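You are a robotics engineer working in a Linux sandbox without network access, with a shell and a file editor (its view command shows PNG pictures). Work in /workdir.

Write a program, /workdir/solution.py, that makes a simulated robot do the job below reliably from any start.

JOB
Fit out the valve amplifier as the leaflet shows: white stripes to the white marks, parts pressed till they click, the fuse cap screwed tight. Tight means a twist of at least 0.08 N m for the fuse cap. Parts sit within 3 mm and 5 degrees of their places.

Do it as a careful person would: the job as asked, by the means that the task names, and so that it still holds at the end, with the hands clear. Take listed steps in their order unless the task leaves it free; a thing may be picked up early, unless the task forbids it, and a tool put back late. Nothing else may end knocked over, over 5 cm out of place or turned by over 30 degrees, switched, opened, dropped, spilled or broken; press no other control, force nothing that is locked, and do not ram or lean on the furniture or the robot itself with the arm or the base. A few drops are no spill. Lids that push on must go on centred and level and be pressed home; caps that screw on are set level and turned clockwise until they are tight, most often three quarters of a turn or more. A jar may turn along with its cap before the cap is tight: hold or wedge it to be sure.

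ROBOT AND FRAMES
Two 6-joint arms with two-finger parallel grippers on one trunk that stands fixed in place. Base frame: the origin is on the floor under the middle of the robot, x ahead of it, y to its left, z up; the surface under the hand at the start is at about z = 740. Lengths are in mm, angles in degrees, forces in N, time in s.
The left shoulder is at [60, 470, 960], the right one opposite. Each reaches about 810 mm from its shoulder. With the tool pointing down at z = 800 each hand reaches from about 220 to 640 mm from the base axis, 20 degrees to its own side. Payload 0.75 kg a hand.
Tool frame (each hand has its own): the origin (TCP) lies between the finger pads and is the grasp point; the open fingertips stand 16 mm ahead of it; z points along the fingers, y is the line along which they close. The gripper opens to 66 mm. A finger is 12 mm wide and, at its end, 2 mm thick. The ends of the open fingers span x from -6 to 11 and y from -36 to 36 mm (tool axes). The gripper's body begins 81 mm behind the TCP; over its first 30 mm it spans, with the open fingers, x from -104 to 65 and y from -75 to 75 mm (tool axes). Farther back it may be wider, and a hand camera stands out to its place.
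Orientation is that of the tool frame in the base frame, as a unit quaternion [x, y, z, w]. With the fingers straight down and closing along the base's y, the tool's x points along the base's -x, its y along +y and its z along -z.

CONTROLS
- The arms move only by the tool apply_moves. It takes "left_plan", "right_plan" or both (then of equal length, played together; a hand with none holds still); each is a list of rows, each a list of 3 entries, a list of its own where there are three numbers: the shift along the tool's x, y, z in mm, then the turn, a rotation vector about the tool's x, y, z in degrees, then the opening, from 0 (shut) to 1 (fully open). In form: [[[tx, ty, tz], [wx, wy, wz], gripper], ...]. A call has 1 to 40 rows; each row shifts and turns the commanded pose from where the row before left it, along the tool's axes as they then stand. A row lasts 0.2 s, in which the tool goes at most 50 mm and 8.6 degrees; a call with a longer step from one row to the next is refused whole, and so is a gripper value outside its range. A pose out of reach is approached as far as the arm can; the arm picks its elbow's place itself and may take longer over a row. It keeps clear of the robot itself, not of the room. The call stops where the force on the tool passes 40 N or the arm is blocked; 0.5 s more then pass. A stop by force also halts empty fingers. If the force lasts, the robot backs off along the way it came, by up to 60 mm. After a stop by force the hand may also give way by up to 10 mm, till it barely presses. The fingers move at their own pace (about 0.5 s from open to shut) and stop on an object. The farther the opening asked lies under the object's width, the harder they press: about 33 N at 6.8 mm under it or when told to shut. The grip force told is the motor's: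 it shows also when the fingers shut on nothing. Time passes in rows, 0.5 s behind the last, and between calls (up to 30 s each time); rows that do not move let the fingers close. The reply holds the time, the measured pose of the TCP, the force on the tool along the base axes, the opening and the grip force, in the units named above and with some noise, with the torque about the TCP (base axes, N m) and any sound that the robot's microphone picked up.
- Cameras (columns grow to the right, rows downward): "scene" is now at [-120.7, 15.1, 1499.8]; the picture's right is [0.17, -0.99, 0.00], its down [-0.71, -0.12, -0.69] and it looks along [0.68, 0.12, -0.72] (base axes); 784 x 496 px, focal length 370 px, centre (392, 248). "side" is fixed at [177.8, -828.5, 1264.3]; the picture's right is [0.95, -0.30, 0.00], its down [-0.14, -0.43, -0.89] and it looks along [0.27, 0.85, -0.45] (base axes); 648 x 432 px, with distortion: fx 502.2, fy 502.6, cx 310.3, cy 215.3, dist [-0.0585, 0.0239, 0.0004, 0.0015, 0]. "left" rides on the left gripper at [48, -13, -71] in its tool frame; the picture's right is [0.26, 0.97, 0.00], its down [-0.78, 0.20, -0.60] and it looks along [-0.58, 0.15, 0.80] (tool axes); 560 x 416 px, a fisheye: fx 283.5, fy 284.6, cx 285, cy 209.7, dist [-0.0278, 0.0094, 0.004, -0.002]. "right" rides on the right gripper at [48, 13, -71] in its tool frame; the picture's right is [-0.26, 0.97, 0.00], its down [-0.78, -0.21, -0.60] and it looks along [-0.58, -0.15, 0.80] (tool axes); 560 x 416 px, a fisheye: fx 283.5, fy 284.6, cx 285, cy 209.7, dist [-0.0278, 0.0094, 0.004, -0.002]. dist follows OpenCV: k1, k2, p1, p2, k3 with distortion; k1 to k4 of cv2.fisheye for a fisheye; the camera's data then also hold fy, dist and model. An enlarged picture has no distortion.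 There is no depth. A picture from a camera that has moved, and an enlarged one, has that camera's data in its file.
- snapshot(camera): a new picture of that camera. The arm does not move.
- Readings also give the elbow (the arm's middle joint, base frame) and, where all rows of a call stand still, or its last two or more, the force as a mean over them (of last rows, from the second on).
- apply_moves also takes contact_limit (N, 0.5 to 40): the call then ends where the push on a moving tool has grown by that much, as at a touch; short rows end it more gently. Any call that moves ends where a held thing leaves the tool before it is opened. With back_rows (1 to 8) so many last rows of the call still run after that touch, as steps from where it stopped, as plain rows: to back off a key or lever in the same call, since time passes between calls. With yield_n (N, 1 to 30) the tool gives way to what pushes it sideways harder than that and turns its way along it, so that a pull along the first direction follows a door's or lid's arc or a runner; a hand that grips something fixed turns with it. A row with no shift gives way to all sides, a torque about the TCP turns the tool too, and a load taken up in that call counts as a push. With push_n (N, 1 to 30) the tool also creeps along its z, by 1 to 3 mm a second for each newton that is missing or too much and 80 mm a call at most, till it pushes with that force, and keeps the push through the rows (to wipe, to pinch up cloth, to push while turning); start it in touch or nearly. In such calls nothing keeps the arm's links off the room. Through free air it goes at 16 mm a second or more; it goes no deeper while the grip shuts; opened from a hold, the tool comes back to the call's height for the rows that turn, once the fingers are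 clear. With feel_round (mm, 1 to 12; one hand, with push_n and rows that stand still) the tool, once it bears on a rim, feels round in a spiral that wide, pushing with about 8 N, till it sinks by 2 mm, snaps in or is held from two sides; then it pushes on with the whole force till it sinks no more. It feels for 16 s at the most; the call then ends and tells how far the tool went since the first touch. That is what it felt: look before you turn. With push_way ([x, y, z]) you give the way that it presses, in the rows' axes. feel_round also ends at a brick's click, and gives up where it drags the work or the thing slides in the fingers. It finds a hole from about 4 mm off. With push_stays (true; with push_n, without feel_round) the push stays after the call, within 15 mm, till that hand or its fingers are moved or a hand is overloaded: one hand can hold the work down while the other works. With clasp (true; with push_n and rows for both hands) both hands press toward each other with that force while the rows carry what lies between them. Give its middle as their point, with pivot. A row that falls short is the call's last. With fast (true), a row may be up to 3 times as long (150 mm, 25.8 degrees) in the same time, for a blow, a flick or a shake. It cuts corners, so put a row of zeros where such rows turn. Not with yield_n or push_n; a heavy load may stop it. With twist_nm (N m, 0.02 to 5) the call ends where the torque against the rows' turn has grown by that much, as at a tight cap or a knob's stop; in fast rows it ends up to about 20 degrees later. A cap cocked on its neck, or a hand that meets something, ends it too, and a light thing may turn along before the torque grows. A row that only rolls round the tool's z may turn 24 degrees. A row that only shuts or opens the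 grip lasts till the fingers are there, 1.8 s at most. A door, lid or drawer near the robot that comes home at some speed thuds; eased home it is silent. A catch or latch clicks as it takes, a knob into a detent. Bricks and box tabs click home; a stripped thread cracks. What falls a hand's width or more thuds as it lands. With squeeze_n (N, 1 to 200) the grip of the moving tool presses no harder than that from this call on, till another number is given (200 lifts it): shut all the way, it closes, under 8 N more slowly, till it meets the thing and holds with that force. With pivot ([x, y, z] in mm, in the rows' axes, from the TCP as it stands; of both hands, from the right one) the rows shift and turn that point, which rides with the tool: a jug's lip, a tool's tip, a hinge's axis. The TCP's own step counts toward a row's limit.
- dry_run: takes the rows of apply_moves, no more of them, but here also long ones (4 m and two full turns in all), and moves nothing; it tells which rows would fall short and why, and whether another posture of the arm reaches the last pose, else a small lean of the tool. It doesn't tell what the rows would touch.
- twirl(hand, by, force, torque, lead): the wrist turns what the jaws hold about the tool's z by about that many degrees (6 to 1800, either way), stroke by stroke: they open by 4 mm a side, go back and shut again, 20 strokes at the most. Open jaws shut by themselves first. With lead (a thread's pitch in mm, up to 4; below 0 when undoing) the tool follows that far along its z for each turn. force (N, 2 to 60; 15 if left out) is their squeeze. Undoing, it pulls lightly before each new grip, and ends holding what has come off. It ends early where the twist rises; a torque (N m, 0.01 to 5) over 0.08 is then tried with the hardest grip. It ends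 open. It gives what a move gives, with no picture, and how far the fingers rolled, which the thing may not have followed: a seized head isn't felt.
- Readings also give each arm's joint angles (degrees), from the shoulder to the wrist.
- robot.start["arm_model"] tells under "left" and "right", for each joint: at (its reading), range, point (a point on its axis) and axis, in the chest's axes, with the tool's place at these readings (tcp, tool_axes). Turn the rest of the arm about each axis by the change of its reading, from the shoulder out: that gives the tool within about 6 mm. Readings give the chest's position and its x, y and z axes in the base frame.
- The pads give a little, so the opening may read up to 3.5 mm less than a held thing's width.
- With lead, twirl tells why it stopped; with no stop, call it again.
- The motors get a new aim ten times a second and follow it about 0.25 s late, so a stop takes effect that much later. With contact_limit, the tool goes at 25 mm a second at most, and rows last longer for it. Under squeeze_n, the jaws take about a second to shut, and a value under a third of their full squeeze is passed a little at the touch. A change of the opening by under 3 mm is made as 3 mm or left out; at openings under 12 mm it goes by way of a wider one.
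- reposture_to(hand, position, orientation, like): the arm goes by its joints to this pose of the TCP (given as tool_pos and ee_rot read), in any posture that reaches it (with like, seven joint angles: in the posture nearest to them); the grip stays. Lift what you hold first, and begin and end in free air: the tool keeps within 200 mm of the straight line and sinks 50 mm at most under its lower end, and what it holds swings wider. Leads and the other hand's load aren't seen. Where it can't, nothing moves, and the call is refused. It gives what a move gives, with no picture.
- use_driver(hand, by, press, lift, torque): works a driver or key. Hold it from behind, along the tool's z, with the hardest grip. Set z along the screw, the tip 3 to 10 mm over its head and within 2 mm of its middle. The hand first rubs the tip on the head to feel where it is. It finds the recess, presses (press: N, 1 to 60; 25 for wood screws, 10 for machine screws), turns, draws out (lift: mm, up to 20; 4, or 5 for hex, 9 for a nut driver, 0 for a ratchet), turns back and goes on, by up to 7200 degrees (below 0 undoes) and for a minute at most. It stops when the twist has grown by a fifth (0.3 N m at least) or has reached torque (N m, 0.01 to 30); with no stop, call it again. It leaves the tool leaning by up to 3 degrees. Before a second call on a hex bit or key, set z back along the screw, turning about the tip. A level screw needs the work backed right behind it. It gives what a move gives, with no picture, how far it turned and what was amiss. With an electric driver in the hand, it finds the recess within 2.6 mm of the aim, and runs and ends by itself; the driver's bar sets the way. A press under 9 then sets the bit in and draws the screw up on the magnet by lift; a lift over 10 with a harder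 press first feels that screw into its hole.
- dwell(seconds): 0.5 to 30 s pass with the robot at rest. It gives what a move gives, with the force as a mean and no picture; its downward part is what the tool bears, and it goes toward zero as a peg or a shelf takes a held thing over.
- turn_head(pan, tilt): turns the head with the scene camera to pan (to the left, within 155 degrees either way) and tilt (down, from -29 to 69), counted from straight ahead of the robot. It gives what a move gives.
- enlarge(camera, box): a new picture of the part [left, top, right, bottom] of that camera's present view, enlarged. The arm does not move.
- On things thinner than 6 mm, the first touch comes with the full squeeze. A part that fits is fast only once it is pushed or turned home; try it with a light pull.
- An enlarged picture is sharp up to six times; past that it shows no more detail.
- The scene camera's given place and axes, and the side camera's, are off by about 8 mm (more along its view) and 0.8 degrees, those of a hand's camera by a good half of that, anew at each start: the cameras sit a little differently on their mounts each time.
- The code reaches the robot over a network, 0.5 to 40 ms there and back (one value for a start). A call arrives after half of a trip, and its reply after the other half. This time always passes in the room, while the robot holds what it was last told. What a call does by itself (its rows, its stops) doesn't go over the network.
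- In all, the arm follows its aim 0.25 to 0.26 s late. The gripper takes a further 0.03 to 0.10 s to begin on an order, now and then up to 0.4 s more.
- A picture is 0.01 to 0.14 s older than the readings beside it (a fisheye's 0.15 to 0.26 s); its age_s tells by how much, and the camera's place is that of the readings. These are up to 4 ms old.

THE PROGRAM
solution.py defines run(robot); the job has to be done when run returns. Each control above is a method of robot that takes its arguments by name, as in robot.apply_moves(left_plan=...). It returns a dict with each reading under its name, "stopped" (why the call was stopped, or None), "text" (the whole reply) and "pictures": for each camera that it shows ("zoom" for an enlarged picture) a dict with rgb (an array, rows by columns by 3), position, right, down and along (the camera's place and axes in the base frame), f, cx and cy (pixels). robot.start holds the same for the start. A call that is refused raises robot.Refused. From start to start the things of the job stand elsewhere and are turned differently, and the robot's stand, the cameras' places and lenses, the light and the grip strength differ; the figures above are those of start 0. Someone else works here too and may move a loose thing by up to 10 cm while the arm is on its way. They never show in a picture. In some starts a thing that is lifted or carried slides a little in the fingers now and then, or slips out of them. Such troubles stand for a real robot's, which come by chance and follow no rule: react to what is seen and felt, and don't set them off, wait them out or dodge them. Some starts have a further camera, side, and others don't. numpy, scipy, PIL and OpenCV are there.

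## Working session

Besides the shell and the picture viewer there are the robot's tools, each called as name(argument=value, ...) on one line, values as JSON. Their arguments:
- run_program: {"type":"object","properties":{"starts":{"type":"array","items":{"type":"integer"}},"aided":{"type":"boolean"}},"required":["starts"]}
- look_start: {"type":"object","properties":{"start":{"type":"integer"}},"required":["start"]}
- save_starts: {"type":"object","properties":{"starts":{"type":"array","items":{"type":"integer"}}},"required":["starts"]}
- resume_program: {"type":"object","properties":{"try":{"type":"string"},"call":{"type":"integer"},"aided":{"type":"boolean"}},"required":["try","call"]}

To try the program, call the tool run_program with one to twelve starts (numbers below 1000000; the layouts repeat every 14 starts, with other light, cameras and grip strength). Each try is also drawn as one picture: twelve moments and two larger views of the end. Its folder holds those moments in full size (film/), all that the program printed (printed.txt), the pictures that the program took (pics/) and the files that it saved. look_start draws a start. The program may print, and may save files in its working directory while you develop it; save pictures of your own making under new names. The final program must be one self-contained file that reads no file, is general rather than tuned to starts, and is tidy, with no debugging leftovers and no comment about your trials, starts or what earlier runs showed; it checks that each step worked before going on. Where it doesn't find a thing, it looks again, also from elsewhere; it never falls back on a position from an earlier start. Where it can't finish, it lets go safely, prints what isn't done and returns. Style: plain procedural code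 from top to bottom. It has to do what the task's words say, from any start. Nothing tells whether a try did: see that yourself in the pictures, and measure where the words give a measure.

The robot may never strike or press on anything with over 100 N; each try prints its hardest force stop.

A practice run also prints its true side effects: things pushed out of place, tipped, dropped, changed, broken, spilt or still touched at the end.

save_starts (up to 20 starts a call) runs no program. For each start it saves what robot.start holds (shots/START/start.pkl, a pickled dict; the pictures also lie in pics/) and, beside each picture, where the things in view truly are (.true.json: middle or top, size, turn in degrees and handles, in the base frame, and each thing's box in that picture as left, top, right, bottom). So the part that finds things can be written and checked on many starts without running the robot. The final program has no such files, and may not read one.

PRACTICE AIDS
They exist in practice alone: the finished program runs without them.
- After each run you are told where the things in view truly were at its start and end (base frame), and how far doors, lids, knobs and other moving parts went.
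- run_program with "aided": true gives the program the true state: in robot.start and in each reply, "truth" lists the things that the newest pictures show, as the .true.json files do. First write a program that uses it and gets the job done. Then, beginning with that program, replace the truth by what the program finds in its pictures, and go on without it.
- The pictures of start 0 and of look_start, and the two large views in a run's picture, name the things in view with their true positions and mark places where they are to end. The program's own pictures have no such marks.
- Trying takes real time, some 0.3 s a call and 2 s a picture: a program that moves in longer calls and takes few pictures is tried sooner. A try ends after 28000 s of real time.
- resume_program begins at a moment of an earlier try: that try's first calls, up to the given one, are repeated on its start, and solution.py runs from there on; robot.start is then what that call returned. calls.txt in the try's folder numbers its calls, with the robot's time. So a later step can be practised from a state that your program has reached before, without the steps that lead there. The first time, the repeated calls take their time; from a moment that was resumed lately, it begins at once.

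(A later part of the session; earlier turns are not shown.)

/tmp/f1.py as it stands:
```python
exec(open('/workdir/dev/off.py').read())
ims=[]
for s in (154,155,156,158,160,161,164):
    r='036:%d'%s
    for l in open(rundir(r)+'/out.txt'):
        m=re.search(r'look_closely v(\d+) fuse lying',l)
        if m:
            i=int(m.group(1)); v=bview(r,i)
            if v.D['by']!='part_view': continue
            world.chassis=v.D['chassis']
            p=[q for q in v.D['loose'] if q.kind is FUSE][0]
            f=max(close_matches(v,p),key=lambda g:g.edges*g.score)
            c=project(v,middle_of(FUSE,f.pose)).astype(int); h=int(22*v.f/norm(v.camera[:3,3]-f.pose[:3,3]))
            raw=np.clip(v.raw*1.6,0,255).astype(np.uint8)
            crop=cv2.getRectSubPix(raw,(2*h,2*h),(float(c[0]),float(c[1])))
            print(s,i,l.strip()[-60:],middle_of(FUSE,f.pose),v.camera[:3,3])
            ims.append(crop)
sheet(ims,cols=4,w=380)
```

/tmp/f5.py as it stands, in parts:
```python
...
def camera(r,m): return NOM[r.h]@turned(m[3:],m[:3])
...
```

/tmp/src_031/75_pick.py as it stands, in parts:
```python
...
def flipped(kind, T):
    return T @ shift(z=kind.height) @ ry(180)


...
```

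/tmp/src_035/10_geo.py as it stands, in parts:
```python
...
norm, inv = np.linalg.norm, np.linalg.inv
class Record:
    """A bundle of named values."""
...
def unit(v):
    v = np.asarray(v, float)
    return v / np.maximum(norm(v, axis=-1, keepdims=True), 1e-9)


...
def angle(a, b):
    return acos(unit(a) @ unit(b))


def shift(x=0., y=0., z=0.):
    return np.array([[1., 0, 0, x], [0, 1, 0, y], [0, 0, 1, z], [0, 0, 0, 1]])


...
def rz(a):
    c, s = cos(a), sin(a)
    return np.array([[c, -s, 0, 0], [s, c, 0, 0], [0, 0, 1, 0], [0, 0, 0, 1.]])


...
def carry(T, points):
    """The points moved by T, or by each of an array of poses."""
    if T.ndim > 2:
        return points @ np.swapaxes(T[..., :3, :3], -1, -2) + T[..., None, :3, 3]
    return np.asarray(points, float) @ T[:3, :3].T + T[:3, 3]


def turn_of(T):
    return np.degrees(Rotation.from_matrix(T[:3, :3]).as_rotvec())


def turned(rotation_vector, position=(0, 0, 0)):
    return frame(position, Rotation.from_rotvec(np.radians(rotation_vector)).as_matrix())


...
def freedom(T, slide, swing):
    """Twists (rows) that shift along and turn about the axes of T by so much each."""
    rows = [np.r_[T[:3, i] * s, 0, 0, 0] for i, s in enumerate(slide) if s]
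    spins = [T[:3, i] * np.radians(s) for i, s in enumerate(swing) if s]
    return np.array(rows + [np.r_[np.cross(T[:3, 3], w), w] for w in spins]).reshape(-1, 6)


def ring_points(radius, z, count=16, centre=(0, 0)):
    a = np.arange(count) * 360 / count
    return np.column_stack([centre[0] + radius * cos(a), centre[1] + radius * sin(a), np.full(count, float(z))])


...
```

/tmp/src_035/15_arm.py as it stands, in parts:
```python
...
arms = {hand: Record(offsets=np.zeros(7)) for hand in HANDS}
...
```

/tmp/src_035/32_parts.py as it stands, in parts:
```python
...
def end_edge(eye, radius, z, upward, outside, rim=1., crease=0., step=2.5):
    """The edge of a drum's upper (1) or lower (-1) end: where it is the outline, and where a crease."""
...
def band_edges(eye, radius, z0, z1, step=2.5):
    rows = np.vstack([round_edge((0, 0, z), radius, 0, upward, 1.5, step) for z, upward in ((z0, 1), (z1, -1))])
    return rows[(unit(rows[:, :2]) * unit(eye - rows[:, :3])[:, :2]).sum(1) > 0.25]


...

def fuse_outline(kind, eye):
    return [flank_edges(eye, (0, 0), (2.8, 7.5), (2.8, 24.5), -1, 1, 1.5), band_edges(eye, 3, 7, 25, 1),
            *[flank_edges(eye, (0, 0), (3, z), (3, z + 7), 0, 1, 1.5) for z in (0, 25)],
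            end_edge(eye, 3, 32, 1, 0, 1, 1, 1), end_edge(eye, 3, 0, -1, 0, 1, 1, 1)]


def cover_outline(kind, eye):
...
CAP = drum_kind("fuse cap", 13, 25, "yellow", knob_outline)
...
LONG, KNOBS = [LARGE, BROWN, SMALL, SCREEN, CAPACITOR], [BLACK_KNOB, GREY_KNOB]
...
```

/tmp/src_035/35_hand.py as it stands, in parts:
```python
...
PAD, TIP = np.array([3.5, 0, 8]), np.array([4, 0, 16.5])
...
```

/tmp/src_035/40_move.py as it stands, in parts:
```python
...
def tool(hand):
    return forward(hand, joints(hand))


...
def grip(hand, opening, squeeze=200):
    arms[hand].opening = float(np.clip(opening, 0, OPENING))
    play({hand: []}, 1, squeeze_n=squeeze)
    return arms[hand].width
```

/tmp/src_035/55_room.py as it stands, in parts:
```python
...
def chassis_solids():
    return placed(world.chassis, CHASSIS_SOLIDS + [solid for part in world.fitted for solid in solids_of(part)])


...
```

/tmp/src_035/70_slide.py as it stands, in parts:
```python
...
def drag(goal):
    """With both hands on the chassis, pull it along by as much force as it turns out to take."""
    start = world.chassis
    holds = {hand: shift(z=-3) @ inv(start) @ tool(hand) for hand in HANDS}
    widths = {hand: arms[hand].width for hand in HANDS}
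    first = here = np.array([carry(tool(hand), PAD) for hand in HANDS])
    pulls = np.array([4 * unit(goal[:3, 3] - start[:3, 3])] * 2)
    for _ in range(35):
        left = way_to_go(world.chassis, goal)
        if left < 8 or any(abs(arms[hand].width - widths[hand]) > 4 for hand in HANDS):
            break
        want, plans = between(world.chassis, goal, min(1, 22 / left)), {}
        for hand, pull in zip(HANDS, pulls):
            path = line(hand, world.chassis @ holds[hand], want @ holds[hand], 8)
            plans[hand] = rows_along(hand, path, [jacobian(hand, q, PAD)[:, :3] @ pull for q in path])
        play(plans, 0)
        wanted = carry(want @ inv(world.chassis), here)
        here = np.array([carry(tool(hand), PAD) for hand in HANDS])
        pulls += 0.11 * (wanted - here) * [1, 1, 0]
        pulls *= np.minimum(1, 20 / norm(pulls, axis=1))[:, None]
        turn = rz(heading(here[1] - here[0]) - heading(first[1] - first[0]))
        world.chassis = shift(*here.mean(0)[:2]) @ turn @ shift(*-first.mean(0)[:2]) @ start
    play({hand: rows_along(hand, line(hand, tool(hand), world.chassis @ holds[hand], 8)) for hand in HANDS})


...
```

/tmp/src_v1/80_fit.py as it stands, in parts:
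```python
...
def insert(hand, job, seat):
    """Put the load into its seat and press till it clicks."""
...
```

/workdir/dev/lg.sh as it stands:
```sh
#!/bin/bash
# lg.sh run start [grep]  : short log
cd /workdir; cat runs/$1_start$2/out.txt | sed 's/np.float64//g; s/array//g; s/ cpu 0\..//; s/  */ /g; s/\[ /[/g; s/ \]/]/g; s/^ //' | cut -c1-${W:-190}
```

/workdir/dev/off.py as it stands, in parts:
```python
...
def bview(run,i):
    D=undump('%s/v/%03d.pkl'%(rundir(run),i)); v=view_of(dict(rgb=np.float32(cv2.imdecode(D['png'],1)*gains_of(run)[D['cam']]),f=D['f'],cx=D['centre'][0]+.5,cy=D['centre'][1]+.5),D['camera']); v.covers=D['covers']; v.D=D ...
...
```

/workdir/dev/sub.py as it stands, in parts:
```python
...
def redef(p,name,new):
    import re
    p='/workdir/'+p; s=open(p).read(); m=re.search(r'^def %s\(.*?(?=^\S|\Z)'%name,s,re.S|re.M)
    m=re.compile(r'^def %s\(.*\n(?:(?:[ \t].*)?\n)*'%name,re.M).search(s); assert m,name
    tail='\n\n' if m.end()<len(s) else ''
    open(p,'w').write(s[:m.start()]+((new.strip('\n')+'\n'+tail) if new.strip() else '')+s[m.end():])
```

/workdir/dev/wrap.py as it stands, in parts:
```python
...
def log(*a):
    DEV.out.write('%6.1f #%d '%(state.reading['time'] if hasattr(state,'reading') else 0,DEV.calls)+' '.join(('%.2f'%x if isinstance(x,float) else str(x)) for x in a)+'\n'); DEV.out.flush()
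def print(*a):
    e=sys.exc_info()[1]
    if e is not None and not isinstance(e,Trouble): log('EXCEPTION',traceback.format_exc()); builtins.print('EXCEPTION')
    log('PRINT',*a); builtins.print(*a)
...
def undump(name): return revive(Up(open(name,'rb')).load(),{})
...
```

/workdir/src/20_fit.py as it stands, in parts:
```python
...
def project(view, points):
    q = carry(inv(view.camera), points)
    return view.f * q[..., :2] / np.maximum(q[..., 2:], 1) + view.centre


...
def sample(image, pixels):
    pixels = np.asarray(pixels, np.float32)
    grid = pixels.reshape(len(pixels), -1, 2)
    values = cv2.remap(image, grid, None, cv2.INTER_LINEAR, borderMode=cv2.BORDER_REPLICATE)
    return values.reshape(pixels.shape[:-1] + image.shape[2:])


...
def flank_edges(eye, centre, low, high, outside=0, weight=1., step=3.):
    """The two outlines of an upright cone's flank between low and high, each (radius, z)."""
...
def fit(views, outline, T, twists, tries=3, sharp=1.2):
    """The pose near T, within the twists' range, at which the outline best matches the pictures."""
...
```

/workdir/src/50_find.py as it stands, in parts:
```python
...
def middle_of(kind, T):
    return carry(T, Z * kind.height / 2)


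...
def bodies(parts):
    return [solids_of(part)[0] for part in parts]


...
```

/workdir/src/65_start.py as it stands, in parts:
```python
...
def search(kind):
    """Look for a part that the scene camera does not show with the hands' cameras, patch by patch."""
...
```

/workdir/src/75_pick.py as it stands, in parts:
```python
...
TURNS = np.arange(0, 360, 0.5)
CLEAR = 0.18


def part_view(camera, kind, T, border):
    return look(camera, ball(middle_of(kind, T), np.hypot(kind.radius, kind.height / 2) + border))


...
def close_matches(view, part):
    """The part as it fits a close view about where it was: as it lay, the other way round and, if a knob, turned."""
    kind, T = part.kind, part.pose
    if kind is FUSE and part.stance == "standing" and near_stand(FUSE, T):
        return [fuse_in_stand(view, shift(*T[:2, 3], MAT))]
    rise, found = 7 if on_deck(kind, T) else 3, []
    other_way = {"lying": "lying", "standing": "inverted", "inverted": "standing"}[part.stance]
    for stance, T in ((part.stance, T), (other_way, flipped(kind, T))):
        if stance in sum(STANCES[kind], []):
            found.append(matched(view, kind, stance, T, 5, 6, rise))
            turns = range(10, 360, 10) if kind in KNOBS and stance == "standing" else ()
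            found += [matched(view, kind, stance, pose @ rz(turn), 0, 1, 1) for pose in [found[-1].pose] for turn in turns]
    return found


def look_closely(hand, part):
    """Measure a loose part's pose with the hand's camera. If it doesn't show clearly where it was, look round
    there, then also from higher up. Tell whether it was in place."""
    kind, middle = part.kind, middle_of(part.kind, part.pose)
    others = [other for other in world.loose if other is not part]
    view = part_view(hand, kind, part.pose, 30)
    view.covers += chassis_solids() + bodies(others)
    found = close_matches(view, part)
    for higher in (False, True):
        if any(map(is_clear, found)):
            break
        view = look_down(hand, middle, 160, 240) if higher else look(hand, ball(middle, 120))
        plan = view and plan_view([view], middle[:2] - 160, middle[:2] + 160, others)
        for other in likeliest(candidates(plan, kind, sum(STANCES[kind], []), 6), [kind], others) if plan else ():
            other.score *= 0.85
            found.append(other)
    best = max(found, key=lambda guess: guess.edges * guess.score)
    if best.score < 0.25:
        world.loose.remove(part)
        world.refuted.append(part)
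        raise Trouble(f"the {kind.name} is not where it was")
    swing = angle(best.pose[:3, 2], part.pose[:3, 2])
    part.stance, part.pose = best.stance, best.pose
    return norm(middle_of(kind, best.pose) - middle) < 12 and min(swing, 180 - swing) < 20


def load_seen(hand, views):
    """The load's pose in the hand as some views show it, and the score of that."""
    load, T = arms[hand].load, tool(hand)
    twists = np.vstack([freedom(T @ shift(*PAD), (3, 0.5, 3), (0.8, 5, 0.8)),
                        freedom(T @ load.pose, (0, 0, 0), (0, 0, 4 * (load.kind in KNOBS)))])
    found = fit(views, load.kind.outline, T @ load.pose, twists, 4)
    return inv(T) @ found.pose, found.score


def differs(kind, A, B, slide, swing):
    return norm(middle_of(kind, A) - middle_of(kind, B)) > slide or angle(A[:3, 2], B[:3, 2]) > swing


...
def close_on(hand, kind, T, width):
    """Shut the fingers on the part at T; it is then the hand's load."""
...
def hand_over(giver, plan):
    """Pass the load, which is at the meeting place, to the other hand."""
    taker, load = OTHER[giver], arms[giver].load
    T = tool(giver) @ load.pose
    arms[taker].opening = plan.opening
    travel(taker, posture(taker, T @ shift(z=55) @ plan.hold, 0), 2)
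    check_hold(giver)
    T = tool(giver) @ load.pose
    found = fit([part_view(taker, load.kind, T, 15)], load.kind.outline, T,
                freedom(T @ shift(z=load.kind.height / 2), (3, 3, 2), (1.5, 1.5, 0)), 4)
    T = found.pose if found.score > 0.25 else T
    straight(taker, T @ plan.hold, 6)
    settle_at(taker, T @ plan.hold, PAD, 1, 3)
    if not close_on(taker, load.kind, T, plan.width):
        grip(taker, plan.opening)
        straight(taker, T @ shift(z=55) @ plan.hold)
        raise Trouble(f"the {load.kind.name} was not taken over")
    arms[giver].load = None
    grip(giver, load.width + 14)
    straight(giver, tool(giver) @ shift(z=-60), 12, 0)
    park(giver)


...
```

```bash
cd /workdir; export OMP_NUM_THREADS=1 OPENBLAS_NUM_THREADS=1; cat > /tmp/e1.py <<'E'
import sys; sys.path.insert(0,'/workdir/dev'); from sub import *
redef('src/32_parts.py','fuse_outline','''def fuse_outline(kind, eye):
    """Its caps mirror what is round them, and so show less well than its white body."""
    return [flank_edges(eye, (0, 0), (3, 6.5), (3, 25.5), -1, 1, 1.5), band_edges(eye, 3, 6, 26, 1),
            *[flank_edges(eye, (0, 0), (3, z), (3, z + 5), 0, 0.5, 1.5) for z in (0.5, 26.5)],
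            end_edge(eye, 2.8, 32, 1, 0, 0.5, 0.5, 1), end_edge(eye, 2.8, 0, -1, 0, 0.5, 0.5, 1)]
''')
sub('src/70_slide.py','np.minimum(1, 20 / norm(pulls, axis=1))','np.minimum(1, 7 / norm(pulls, axis=1))')
sub('src/75_pick.py','''CLEAR = 0.18
''','''CLEAR = 0.18
OTHER_WAY = {"lying": "lying", "standing": "inverted", "inverted": "standing"}
''')
sub('src/75_pick.py','''    other_way = {"lying": "lying", "standing": "inverted", "inverted": "standing"}[part.stance]
    for stance, T in ((part.stance, T), (other_way, flipped(kind, T))):''','''    for stance, T in ((part.stance, T), (OTHER_WAY[part.stance], flipped(kind, T))):''')
sub('src/75_pick.py','''def look_closely(hand, part):''','''def cap_is_reversed(view, T):
    """Whether the end of the cap that the view shows belies the pose T: its foot is hollow, its top evenly lit."""
    eye = carry(inv(T), view.camera[:3, 3])
    end = CAP.height * (eye[2] > CAP.height / 2)
    rim, middle = (np.log(sample(view.rgb, project(view, carry(T, ring_points(r, end, 24))))[:, :2].mean(-1) + 10)
                   for r in (11.2, 7.5))
    hollow = np.percentile(np.abs(rim - middle), 60) > 0.12 + 0.25 * abs(unit(eye - end * Z)[2])
    return hollow == (end > 0)


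def look_closely(hand, part):''')
sub('src/75_pick.py','''    view = part_view(hand, kind, part.pose, 30)
    view.covers += chassis_solids() + bodies(others)
    found = close_matches(view, part)
''','''    close = part_view(hand, kind, part.pose, 30)
    close.covers += chassis_solids() + bodies(others)
    found = close_matches(close, part)
''')
sub('src/75_pick.py','''    part.stance, part.pose = best.stance, best.pose
    return norm(middle_of(kind, best.pose) - middle) < 12 and min(swing, 180 - swing) < 20
''','''    in_place = norm(middle_of(kind, best.pose) - middle) < 12 and min(swing, 180 - swing) < 20
    part.stance, part.pose = best.stance, best.pose
    if kind is CAP and in_place and cap_is_reversed(close, part.pose):
        part.stance, part.pose = OTHER_WAY[part.stance], flipped(kind, part.pose)
    return in_place
''')
redef('src/75_pick.py','load_seen','''def load_seen(hand, views):
    """The load's pose in the hand as some views show it, and the score of that. A knob may have turned."""
    load, T = arms[hand].load, tool(hand)
    twists = freedom(T @ shift(*PAD), (3, 0.5, 3), (0.8, 5, 0.8))
    found = fit(views, load.kind.outline, T @ load.pose, twists, 4)
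    if load.kind in KNOBS:
        twists = np.vstack([twists, freedom(found.pose, (0, 0, 0), (0, 0, 4))])
        best = max((fit(views, load.kind.outline, found.pose @ rz(turn), twists, 0) for turn in range(-72, 73, 6)),
                   key=lambda other: other.support)
        found = best if best.support > 1.08 * found.support else found
    return inv(T) @ found.pose, found.score
''')
sub('src/75_pick.py','''    if not close_on(taker, load.kind, T, plan.width):
        grip(taker''','''    try:
        taken = close_on(taker, load.kind, T, plan.width)
    except Trouble:         # the call ends where the taker's fingers pull the part out of the giver's
        taken = close_on(taker, load.kind, T, plan.width)
    if not taken:
        grip(taker''')
E
python /tmp/e1.py; python /tmp/f1.py; cat > /tmp/k2.py <<'E'
exec(open('/workdir/dev/off.py').read())
R=[]
for d in sorted(glob.glob('/workdir/runs/03[456]_start*')):
    if not os.path.exists(d+'/out.txt'): continue
    L=open(d+'/out.txt').read().splitlines(); first=False
    for j,l in enumerate(L):
        if 'line_up' in l: first=True
        m=re.search(r'fit v(\d+) (\w+) load_seen',l)
        if m and 'twist' in L[j+1]:
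            i=int(m.group(1)); hand=m.group(2); vs=[]
            for k in (i,i+1):
                p='%s/v/%03d_load_seen.pkl'%(d,k)
                if os.path.exists(p) and (k==i or undump('%s/v/%03d.pkl'%(d,k))['cam']=='scene'):
                    v=bview(d,k); D=undump(p); v.covers=D['covers']; v.camera=D['camera']; vs.append(v)
            kind=vs[0].D['loads'][hand].kind; T0=D['T']; tl=vs[0].D['tools'][hand]; tool=lambda h:tl; out=[]
            t=time.process_time()
            for pre in (0,2,-4,30,-50):
                arms[hand].load=Record(kind=kind,pose=inv(tl)@T0@rz(pre)); p,s=load_seen(hand,vs); out.append('%5.1f/%2d'%(turn_of(inv(T0)@tl@p)[2],s*100))
            el=90-angle(carry(inv(D['pose']),vs[0].camera[:3,3])-18*Z,Z)
            R.append((el,d[-12:],i,kind.name[:5],len(vs),'old %5.1f'%turn_of(inv(T0)@D['pose'])[2],' '.join(out),'%.1fs'%((time.process_time()-t)/5)))
for r in sorted(R): print('%.0f'%r[0],*r[1:])
E
python /tmp/k2.py > /tmp/k2.out; head -40 /tmp/k2.out;  tail -n +41 /tmp/k2.out | awk 'NR%3==0'
```

```text
154 70 closely v70 fuse lying 58/58l 57/57l moved [-1. -1.  6.] 171 [ 525.1 -186.5  750.6] [ 484.6 -225.7  894.8]
154 78 k_closely v78 fuse lying 55/55l 54/54l moved [-0. -1.  4.] 2 [ 525.2 -186.7  750.8] [ 483.4 -227.8  898.3]
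156 66 k_closely v66 fuse lying 61/61l 61/61l moved [-2.  0.  6.] 8 [ 519.3 -191.2  752.5] [ 458.2 -204.1  895.7]
156 74 _closely v74 fuse lying 60/60l 60/60l moved [-1.  0.  5.] 10 [ 519.1 -189.2  751.6] [ 456.7 -199.4  896.8]
156 84 k_closely v84 fuse lying 55/55l 51/51l moved [-0.  1.  6.] 6 [416.1 195.1 742.9] [418.7 223.  903. ]
158 77 closely v77 fuse lying 64/64l 64/64l moved [-0. -2.  2.] 174 [ 529.3 -192.8  749.7] [ 508.3 -268.9  895.5]
161 73 k_closely v73 fuse lying 55/55l 54/54l moved [-2.  0.  5.] 8 [ 485.2 -199.6  751.3] [ 426.  -185.5  896.1]
164 64 k_closely v64 fuse lying 56/56l 53/53l moved [ 0. -1.  4.] 1 [ 526.3 -170.7  750.6] [ 553.3 -222.6  906.5]
12 036_start161 137 grey  2 old  -5.1 -12.2/74 -11.4/71 -11.3/72 -12.0/72 -13.2/73 0.5s
12 036_start159 137 grey  2 old   1.5   0.2/78   2.0/78   1.9/78   1.6/78   1.0/79 0.4s
13 036_start159 140 grey  2 old   0.5   0.1/81   1.9/80  -0.5/80   0.6/80  -0.1/81 0.4s
14 036_start161 134 grey  2 old  -5.2 -21.4/76 -20.8/76 -22.6/76 -21.1/75 -21.9/76 0.4s
15 035_start140 210 black 2 old  -1.5  -0.4/59   0.9/57  -3.6/60  -1.5/60  -7.7/44 0.6s
16 035_start140 207 black 2 old   1.7   0.7/68   1.9/69   1.8/69   1.7/69   2.0/69 0.6s
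18 036_start158 247 grey  2 old   0.8   0.2/81   1.8/79   1.1/81   0.9/81   0.6/81 0.5s
18 036_start158 250 grey  2 old   0.1   0.0/80   1.6/76  -0.4/80  -0.0/80  -0.2/81 0.4s
20 036_start156 163 grey  2 old  18.7  21.8/81  21.1/81  21.2/81  21.6/81  20.8/81 0.4s
20 036_start156 166 grey  2 old   2.2   0.5/82   2.1/85   2.3/85   3.0/86   2.7/86 0.4s
20 035_start145 217 black 2 old   0.5   0.3/57   1.3/57   0.6/58   0.9/58   0.8/58 0.6s
20 035_start145 220 black 2 old  -0.1  -0.1/57   0.9/57  -0.2/57  -0.2/57  -0.2/57 0.6s
22 035_start149 247 grey  2 old   0.5   0.2/67   1.4/65  -2.5/63   1.0/66  -0.8/68 0.6s
22 035_start153 219 black 2 old   0.3   0.2/61   0.9/59   0.3/61   0.2/61   0.4/61 0.6s
22 035_start153 222 black 2 old  -0.3  -0.1/61   0.9/58  -2.6/57  -0.5/61   0.2/62 0.6s
22 035_start153 230 grey  2 old   0.0   0.0/78   1.2/77   0.1/78   0.3/78  -0.0/78 0.6s
22 035_start149 244 grey  2 old   0.2   0.0/76  -0.5/75  -0.2/76   0.2/74  -0.3/76 0.6s
23 036_start158 232 black 2 old  -1.3  -0.4/68   1.1/65  -3.2/67  -1.3/69  -1.1/69 0.5s
23 035_start153 227 grey  2 old   1.2   0.4/78   1.7/78   0.5/78   0.6/78   0.8/78 0.6s
23 036_start158 235 black 2 old  -0.0  -0.0/61   1.5/60   0.0/61   8.3/47   4.5/49 0.5s
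28 035_start140 225 grey  2 old  -0.1  -0.2/76   0.6/74  -2.0/71  -0.1/76   0.6/60 0.6s
29 035_start153 238 grey  2 old  -0.0  -0.0/65   0.9/64  -0.1/66  -0.2/66   0.3/52 0.5s
29 035_start153 235 grey  2 old   0.3   0.2/68   1.2/70   0.2/68   0.2/68   0.5/68 0.5s
29 035_start140 222 grey  2 old   1.0   0.5/72   1.5/73   1.2/73   0.9/73   1.6/73 0.6s
29 035_start149 239 grey  2 old  -0.1  -0.0/68   0.8/66   0.1/68  -0.1/68   0.1/68 0.6s
29 035_start149 228 black 2 old   0.0   0.0/56   0.7/55   0.1/56   0.2/56   0.1/56 0.6s
29 035_start149 236 grey  2 old   0.0   0.0/70   0.8/67  -0.1/70  -0.0/70   0.0/70 0.5s
29 035_start149 231 black 2 old  -0.6  -0.4/57   0.7/55  -2.1/52  -0.6/56   0.0/56 0.6s
31 034_start142 235 black 2 old  -0.1  -0.0/65   0.5/62  -0.2/65  -0.1/65  -0.1/65 0.6s
31 034_start142 238 black 2 old  -0.1  -0.1/58   0.4/57  -0.1/58  -0.1/58  -0.1/58 0.6s
31 034_start142 246 grey  2 old  -0.0  -0.0/66   0.7/63  -0.2/67  -0.1/66  -0.1/66 0.6s
31 036_start156 148 black 2 old  -0.1  -0.1/74   0.8/72  -0.1/74  -0.1/74  -0.0/74 0.5s
31 036_start159 122 black 2 old  -0.6  -0.3/73   1.0/70  -2.6/69  -0.6/73  -0.5/73 0.5s
31 034_start142 243 grey  2 old   0.1   0.1/69   0.9/67   0.2/69  -0.0/69   0.1/69 0.6s
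31 036_start156 151 black 2 old   0.0   0.0/70   1.0/67   0.0/69   0.1/70   0.1/70 0.5s
31 036_start159 125 black 2 old   0.1   0.0/65   1.1/64  -2.4/60  -0.1/65   0.0/65 0.5s
31 036_start161 118 black 2 old  -0.1  -0.1/75   1.1/73  -0.3/74  -0.1/74  -0.0/75 0.5s
31 036_start161 115 black 2 old  -0.3  -0.2/75   0.9/73  -0.3/74  -0.2/75  -0.2/75 0.5s
31 036_start161 121 black 2 old   0.0   0.0/69   1.0/67   0.0/69   0.2/69  -0.1/69 0.5s
32 034_start142 251 grey  2 old   0.2   0.1/64   1.1/60   0.1/64  -0.0/64   0.1/64 0.6s
32 035_start145 228 grey  2 old  -0.3  -0.1/79   0.7/74  -0.4/79  -0.4/79  -0.2/79 0.6s
34 034_start146 225 grey  2 old   0.1   0.1/80   0.9/76  -0.0/80  -0.3/80   0.0/80 0.6s
34 034_start146 229 grey  2 old  -0.5  -0.3/80   0.4/76  -0.3/80  -0.5/80  -0.4/80 0.5s
36 035_start144 245 grey  2 old   0.2   0.1/60   0.9/62   0.2/61   0.3/62   0.5/64 0.6s
38 036_start155 123 grey  2 old   0.2   0.1/69   1.1/69   0.2/69   0.4/69   0.5/70 0.5s
38 036_start155 120 grey  2 old   0.6   0.4/69   1.1/69   0.5/69   0.7/70   0.5/69 0.5s
39 035_start151 275 grey  2 old   0.3   0.2/77   0.9/76   0.4/77   0.5/77   0.4/77 0.6s
40 036_start166 115 grey  2 old  -0.0  -0.0/75   0.9/72   0.1/75  -0.0/75  -0.1/75 0.5s
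41 035_start144 222 black 2 old  -0.4  -0.3/62   0.2/60  -1.4/55  -0.4/63  -0.4/63 0.6s
42 035_start144 240 grey  2 old   0.0   0.0/66   0.7/69   0.0/66  -0.0/66   0.1/66 0.6s
44 035_start148 217 grey  2 old  -0.1  -0.0/75   0.7/73  -1.9/68  -0.3/75  -0.1/74 0.6s
45 036_start166 100 black 2 old  -0.0  -0.0/68   0.5/68  -0.9/64  -0.0/68   0.0/68 0.6s
47 035_start145 236 grey  2 old   1.8   1.0/70   1.9/71   1.5/71   1.6/71   1.5/71 0.6s
48 035_start148 210 black 2 old   0.2   0.2/58   0.6/57   0.0/57  -0.3/55   0.3/58 0.6s
51 035_start143 204 black 2 old  -0.2  -0.2/71   0.3/70  -1.1/67   0.5/59  -0.2/71 0.6s
51 036_start154 120 grey  2 old   0.1   0.1/68   1.6/69   0.1/68   0.3/69   0.1/68 0.5s
52 035_start140 214 grey  2 old   0.2   0.5/68   1.1/68   0.0/64   0.3/64   0.5/64 0.6s
54 035_start141 251 black 2 old  -0.1  -0.1/71   0.4/70  -1.0/68  -0.2/71  -0.2/71 0.6s
56 035_start151 294 grey  2 old   0.4   0.3/70   0.8/70   0.3/70   0.3/70   0.3/70 0.6s
56 035_start151 291 grey  2 old  21.9  22.4/78  22.4/78  22.4/78  22.2/78  22.3/78 0.5s
57 036_start157 100 black 2 old  -0.1  -0.1/65   0.3/65  -1.1/63  -0.2/65  -0.0/63 0.5s
57 036_start155 105 black 2 old  -0.4  -0.2/70   0.4/69  -0.3/70  -0.2/70  -0.4/69 0.5s
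58 035_start141 265 grey  2 old   0.3   0.2/74   0.7/72   0.2/74   0.2/74   0.2/74 0.5s
58 035_start141 262 grey  2 old  20.3  20.7/78  20.7/78  20.6/78  20.7/78  20.7/78 0.6s
```

```bash
cd /workdir; export OMP_NUM_THREADS=1 OPENBLAS_NUM_THREADS=1; cat > /tmp/e2.py <<'E'
import sys; sys.path.insert(0,'/workdir/dev'); from sub import *
redef('src/75_pick.py','load_seen','''def load_seen(hand, views):
    """The load's pose in the hand as some views show it, and the score of that. A knob may have turned in the hand."""
    load, T = arms[hand].load, tool(hand)
    twists = freedom(T @ shift(*PAD), (3, 0.5, 3), (0.8, 5, 0.8))
    found = fit(views, load.kind.outline, T @ load.pose, twists, 4)
    if load.kind in KNOBS:
        twists = np.vstack([twists, freedom(found.pose, (0, 0, 0), (0, 0, 4))])
        turns = {turn: fit(views, load.kind.outline, found.pose @ rz(turn), twists, 0) for turn in range(-72, 73, 6)}
        found = turns[max(turns, key=lambda turn: turns[turn].support * (1 - abs(turn) / 700))]
    return inv(T) @ found.pose, found.score
''')
E
python /tmp/e2.py; python /tmp/k2.py > /tmp/k2.out; python - <<'E'
import re,numpy as np
for l in open('/tmp/k2.out'):
    old=float(re.search(r'old\s+(\S+)',l).group(1)); v=[float(x) for x in re.findall(r'(-?\d+\.\d)/',l)]
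    if np.abs(np.array(v)-old).max()>1.5: print(l.strip())
E
wc -l /tmp/k2.out
```

```text
12 036_start161 137 grey  2 old  -5.1 -12.2/74 -11.4/71 -11.3/72 -12.0/72 -13.2/73 0.4s
14 036_start161 134 grey  2 old  -5.2 -21.4/76 -20.8/76 -20.5/75 -21.1/75 -22.6/77 0.4s
15 035_start140 210 black 2 old  -1.5  -1.6/60  -1.4/60  -1.9/60  -0.9/60  -7.7/44 0.6s
20 036_start156 163 grey  2 old  18.7  20.3/81  20.5/81  20.6/81  22.3/80  20.1/81 0.4s
23 036_start158 235 black 2 old  -0.0  -0.1/61   0.2/61  -0.6/61   8.3/47   4.5/49 0.5s
32 036_start154 105 black 2 old   1.0   1.0/70   1.2/70  -1.1/68   1.2/70   1.0/69 0.5s
32 036_start154 108 black 2 old  -0.1  -0.1/64   0.0/64  -2.9/65  -2.7/65  -0.9/63 0.5s
47 035_start145 239 grey  2 old  -0.0 -73.4/33 -64.6/34 -77.4/36  24.0/78 -113.9/39 0.5s
112 /tmp/k2.out
```

```bash
cd /workdir; export OMP_NUM_THREADS=1; W=200 sh dev/lg.sh 035 145 | awk '/JOB 14/,/END cpu/' | grep -v -E "PRINT|CHECKP|chassis_fit"; python dev/sv.py 035:145:236,239,240 raw 035:145:239 w=390 c=4
```

```text
1337.1 #760 ======== JOB 14 grey knob
1337.1 #760 make_room [] 
1344.3 #764 look_closely v234 grey knob standing 68/31s 68/31s 68/30s moved [0. 0. 1.] 0
1355.1 #769 close_on ['right', (25.0)] (True, 23.8)
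1357.0 #770 pick_up [] ('grey knob', 'right', 'z13 t-6 turn-0', 'cost 3.3', True, ([374.1, -171.7, 740.8]), 'q', ([44.1, 28.8, 104.2, -2.5, 41.5, 18.])) cpu 5.1
1365.2 #771 line_up ['right'] ('z12 t-6 turn-0', 'q', ([63.3, 63.3, 28.2, 3.6, 84.7, -39.6]))
1365.2 #774 fit v236 right load_seen score 0.71 sup 48 moved [0. 0.3 -0.3 1.4 0.1 1.8]
1365.2 #774 twist 2.2
1365.2 #774 LOAD views 2 foot [3.4 1.3 23.7] lean [-0.4 -2.] change [0. 0.3 -0.3 1.4 0.1 1.8]
1372.3 #780 bear_down ['right', 9.5, 0] (([0.2, 0.5, 12.2, 0. , -0.3, -0.1]), 'F', ([0. , -5.1, 5.9]), 'w', 23.8)
1373.5 #781 bear_down ['right', 9.5, 2] (([0.5, 1. , 3.3, 0.1, -0. , -0.1]), 'F', ([6.1, 12.4, 2.6]), 'w', 23.8)
1373.5 #781 sinks_past ['right', 13] True
1373.5 #784 fit v239 right load_seen score 0.74 sup 7 moved [0.1 0.5 0.4 0.3 0.2 -0.]
1373.5 #784 twist -0.1
1373.5 #784 LOAD views 2 foot [0.1 1.7 3.2] lean [0.5 -0.5] change [0.1 0.5 0.4 0.3 0.2 -0.]
1375.5 #785 bear_down ['right', -2] (([-0. , 0.2, 2.6, -0.1, -0.2, -0.1]), 'F', ([-8.1, -17.6, 7.6]), 'w', 23.8)
1376.8 #786 bear_down ['right', (-2.4), 5] (([-0.1, 0.1, 2.4, 0.1, 0.2, 0.]), 'F', ([3., 5., 17.]), 'w', 23.8)
1376.8 #787 TEXT apply_moves None heard: snap
1378.1 #787 bear_down ['right', (-2.6), 10] (([0. , 0.6, 1.5, 0.3, 0.1, 0.1]), 'F', ([-3.6, -6.6, 19.8]), 'w', 23.8)
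1379.0 #788 bear_down ['right', (1.4)] (([1. , 1.6, 2. , 0.5, -0.2, 0.1]), 'F', ([-10.7, -20.6, -13.5]), 'w', 23.8)
1379.0 #788 press_home ['right'] heard: snap
1388.0 #793 END cpu 246.18
```

View /workdir/view/a.png

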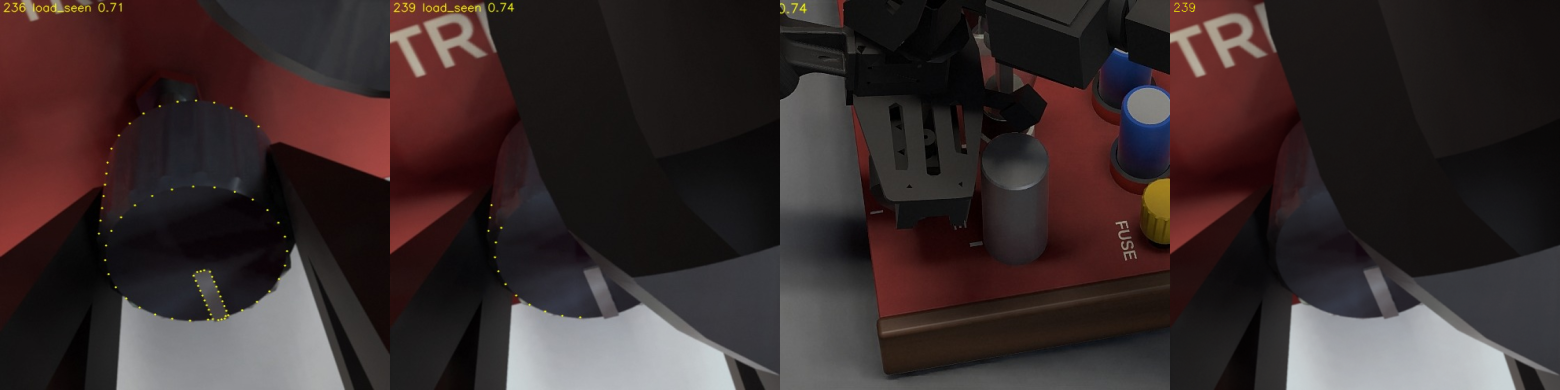

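```bash
cd /workdir; export OMP_NUM_THREADS=1 OPENBLAS_NUM_THREADS=1; cat > /tmp/e3.py <<'E'
import sys; sys.path.insert(0,'/workdir/dev'); from sub import *
sub('src/75_pick.py','turns[turn].support * (1 - abs(turn) / 700))]','turns[turn].support * turns[turn].score * (1 - abs(turn) / 400))]')
E
python /tmp/e3.py; python /tmp/k2.py > /tmp/k2.out; python - <<'E'
import re,numpy as np
for l in open('/tmp/k2.out'):
    old=float(re.search(r'old\s+(\S+)',l).group(1)); v=[float(x) for x in re.findall(r'(-?\d+\.\d)/',l)]
    if np.abs(np.array(v)-old).max()>1.5: print(l.strip())
E
cat src/65_start.py
```

```text
12 036_start161 137 grey  2 old  -5.1 -12.2/74 -11.4/71 -11.3/72 -12.0/72 -13.2/73 0.5s
14 036_start161 134 grey  2 old  -5.2 -21.4/76 -20.8/76 -20.5/75 -21.1/75 -22.6/77 0.4s
15 035_start140 210 black 2 old  -1.5  -1.6/60  -1.4/60  -1.9/60  -0.9/60  -7.7/44 0.7s
20 036_start156 163 grey  2 old  18.7  20.3/81  20.5/81  19.8/82  22.3/80  20.1/81 0.4s
23 036_start158 235 black 2 old  -0.0  -0.1/61   0.2/61  -0.6/61   8.3/47   4.5/49 0.5s
32 036_start154 105 black 2 old   1.0   1.0/70   1.2/70  -1.1/68   1.2/70   1.0/69 0.5s
32 036_start154 108 black 2 old  -0.1  -0.1/64   0.0/64  -2.4/65  -2.7/65  -0.9/63 0.5s
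47 035_start145 239 grey  2 old  -0.0  18.2/81  74.0/79  62.0/76  24.0/78  -2.0/76 0.4s


# ---------------------------------------------------------------------------------------------
# Getting the lie of the land
# ---------------------------------------------------------------------------------------------
FOOTPRINT = np.array([(x, y, 0) for x in (-152, 152) for y in (-100, 100)], float)


def begin(robot):
    state.robot, state.heard, state.lenses = robot, "", robot.start["pictures"]
    world.fitted, world.loose, world.refuted, world.trays = [], [], [], []
    for hand in HANDS:
        arms[hand] = Record(offsets=np.zeros(7), mount=MOUNT[hand], trim=np.zeros((2, 6)), opening=OPENING, load=None)
    note(robot.start)
    for hand in HANDS:
        reset_aim(hand)
    follow({hand: paced(hand, [joints(hand), HOME[hand]]) for hand in HANDS})
    note(robot.turn_head(pan=2, tilt=47))
    state.head = told_pose(robot.snapshot(camera="scene")["pictures"]["scene"])


def way_to_go(T, goal):
    return norm(carry(goal, FOOTPRINT) - carry(T, FOOTPRINT), axis=1).max()


def chassis_view(camera, T, points=FOOTPRINT * 1.15):
    view = look(camera, carry(T, points))
    view.covers += placed(T, bodies(world.fitted))
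    return view


def find_chassis():
    """Find the chassis anywhere on the table with the scene camera."""
    view = look("scene", np.array([(x, y, DECK) for x in (230, 760) for y in (-170, 280)]))
    r, g, b = view.rgb.transpose(2, 0, 1)
    red = ((r > 1.7 * g) & (r > 1.7 * b) & (r > 60) & (g < 1.35 * b + 8)).astype(np.uint8)
    red = cv2.morphologyEx(cv2.morphologyEx(red, cv2.MORPH_OPEN, disc(1)), cv2.MORPH_CLOSE, disc(4))
    guesses = [shift(15) @ T for patch in patches(red)[:1] for T in squared(on_level(view, patch, DECK))]
    if not guesses:
        raise Trouble("the chassis is not in view")
    view, found = look("scene", ball(guesses[0][:3, 3], 210)[[0, 1, 3, 4]]), []
    for T in guesses:
        view.covers = view.robot + placed(T, bodies(world.fitted))
        found.append(fit([view], chassis_outline, T, freedom(T, (10, 10, 0), (0, 0, 2)), 4, 2))
    best = max(found, key=lambda f: f.support)
    if best.score < 0.3:
        raise Trouble("the chassis is not in view")
    world.chassis = best.pose
    return view


def check_chassis():
    """Look where the chassis is now; tell by how much it has moved."""
    before = world.chassis
    found = fit([chassis_view("scene", before)], chassis_outline, before, freedom(before, (6, 6, 0), (0, 0, 2)), 4)
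    world.chassis = found.pose
    if found.score < 0.4:
        park(*HANDS)
        find_chassis()
    return way_to_go(before, world.chassis)


def aimed(hand, point, tilt, roll, side):
    """The tool's pose at a point, leaning away from the shoulder."""
    return shift(*point) @ rz(heading(point - SHOULDER[hand])) @ ry(-tilt) @ rx(side) @ DOWN @ rz(roll)


def calibrate():
    """Find the joints' offsets and the cameras' places and colour casts from pictures of the fingers and the chassis."""
    state.gains, greys = dict.fromkeys(("scene", *HANDS), 1), {}
    first = camera_sighting(find_chassis(), chassis_outline, world.chassis, 8, 0.7, 4)
    state.first_chassis, state.sightings, state.calibration = world.chassis, [], np.zeros(29)
    for hand in HANDS:
        for opening in (30, OPENING):
            edges = finger_edges(grip(hand, opening))
            view = look(hand, carry(tool(hand), [(10, -48, 16), (10, 48, 16), (-20, 0, -20), (22, 0, 16)]))
            view.covers = []
            state.sightings.append((hand, None, camera_sighting(view, lambda eye: edges, tool(hand), 4.5, 0.4, 8)))
            solve_calibration()
        for tilt, roll, side, far in ((25, 0, 0, 170), (25, 130, 0, 190), (50, 20, 25, 190), (15, -130, 0, 190),
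                                      (40, -30, -30, 150)):
            T = aimed(hand, world.chassis[:3, 3] - [30, SIDE[hand] * 30, 0], tilt, roll, side) @ shift(-25, 0, -far)
            inward = unit(SHOULDER[hand] - T[:3, 3]) * [1, 1, 0]
            postures = posture(hand, np.array([shift(*inward * d) @ T for d in range(0, 300, 10)]))
            for q in postures[postures[:, 4] > 10][:1]:
                follow({hand: paced(hand, [joints(hand), q])}, 2)
                view = chassis_view(hand, world.chassis)
                seen = camera_sighting(view, chassis_outline, world.chassis, 8, 2.5, 6)
                if seen.score > 0.45:
                    state.sightings.append((hand, arms[hand].motors, seen))
                    greys.setdefault(hand, []).append(table_colour(view, view.camera @ inv(seen.camera)))
                misfits = solve_calibration()
        follow({hand: paced(hand, [joints(hand), HOME[hand]])})
    view = chassis_view("scene", world.chassis)
    seen = camera_sighting(view, chassis_outline, world.chassis, 8, 0.7, 4)
    if seen.score < 0.4 or way_to_go(inv(first.camera), inv(seen.camera)) > 5 or len(misfits) < 11:
        raise Trouble("the chassis did not stay in view")
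    state.head, greys["scene"] = world.chassis @ seen.camera, [table_colour(view, view.camera @ inv(seen.camera))]
    state.gains = {camera: TABLE_GREY / np.median(colours_seen, 0) for camera, colours_seen in greys.items()}


def wanted_kinds():
    kinds = [job.kind for job in JOBS if job not in world.fitted]
    for arm in arms.values():
        if arm.load:
            kinds.remove(arm.load.kind)
    return kinds


def survey():
    """Look the whole table over for the trays, the leaflet and the parts that are still to be fitted."""
    park(*HANDS)
    tiles = (look("scene", np.array([(x, y, LYING) for x in xs for y in ys]))
             for xs in ((240, 540), (510, 830)) for ys in ((200, 570), (-130, 240), (-470, -90)))
    plan = plan_view(tiles, (220, -520), (860, 620))
    find_trays(plan)
    find_leaflet(plan)
    world.loose = find_parts(plan, wanted_kinds(), world.loose)
    map_room()


def look_down(hand, spot, radius, height):
    """A view from the hand's camera, as steeply from above as it gets, of a patch of the table, or None."""
    eyes = np.array([aimed(hand, spot, tilt, roll, 0) @ shift(-25, 0, -height)
                     for tilt in range(0, 60, 10) for roll in (0, 180)])
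    eyes = np.array([along(C[:3, 3], spot - C[:3, 3], C[:3, 0]) for C in eyes @ arms[hand].mount])
    postures = posture(hand, eyes @ inv(arms[hand].mount))
    cost = strain(postures) + (eyes[:, 2, 2] + 1) * 10 + np.nan_to_num(np.abs(postures - joints(hand)).max(1)) / 200
    if not np.isfinite(cost.min()):
        return None
    park(OTHER[hand])
    travel(hand, postures[cost.argmin()], 2)
    return look(hand, ball(spot, radius)[[0, 1, 3, 4]])


def search(kind):
    """Look for a part that the scene camera does not show with the hands' cameras, patch by patch."""
    side, found = 1 if kind.pins or kind is SCREEN else -1, []
    spots = [(x, side * y, LYING) for y in (230, 430, 0, -230, -430) for x in (620, 380)]
    for spot in np.array([world.chassis[:3, 3], *spots]):
        view = look_down("left" if spot[1] > 0 else "right", spot, 170, 250)
        if view:
            found += find_parts(plan_view([view], spot[:2] - 175, spot[:2] + 175, world.loose), [kind])
        if any(map(is_clear, found)):
            break
    if not found:
        world.refuted = []
        raise Trouble(f"the {kind.name} is not to be seen")
    world.loose.append(max(found, key=lambda part: part.score))
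    map_room()
```

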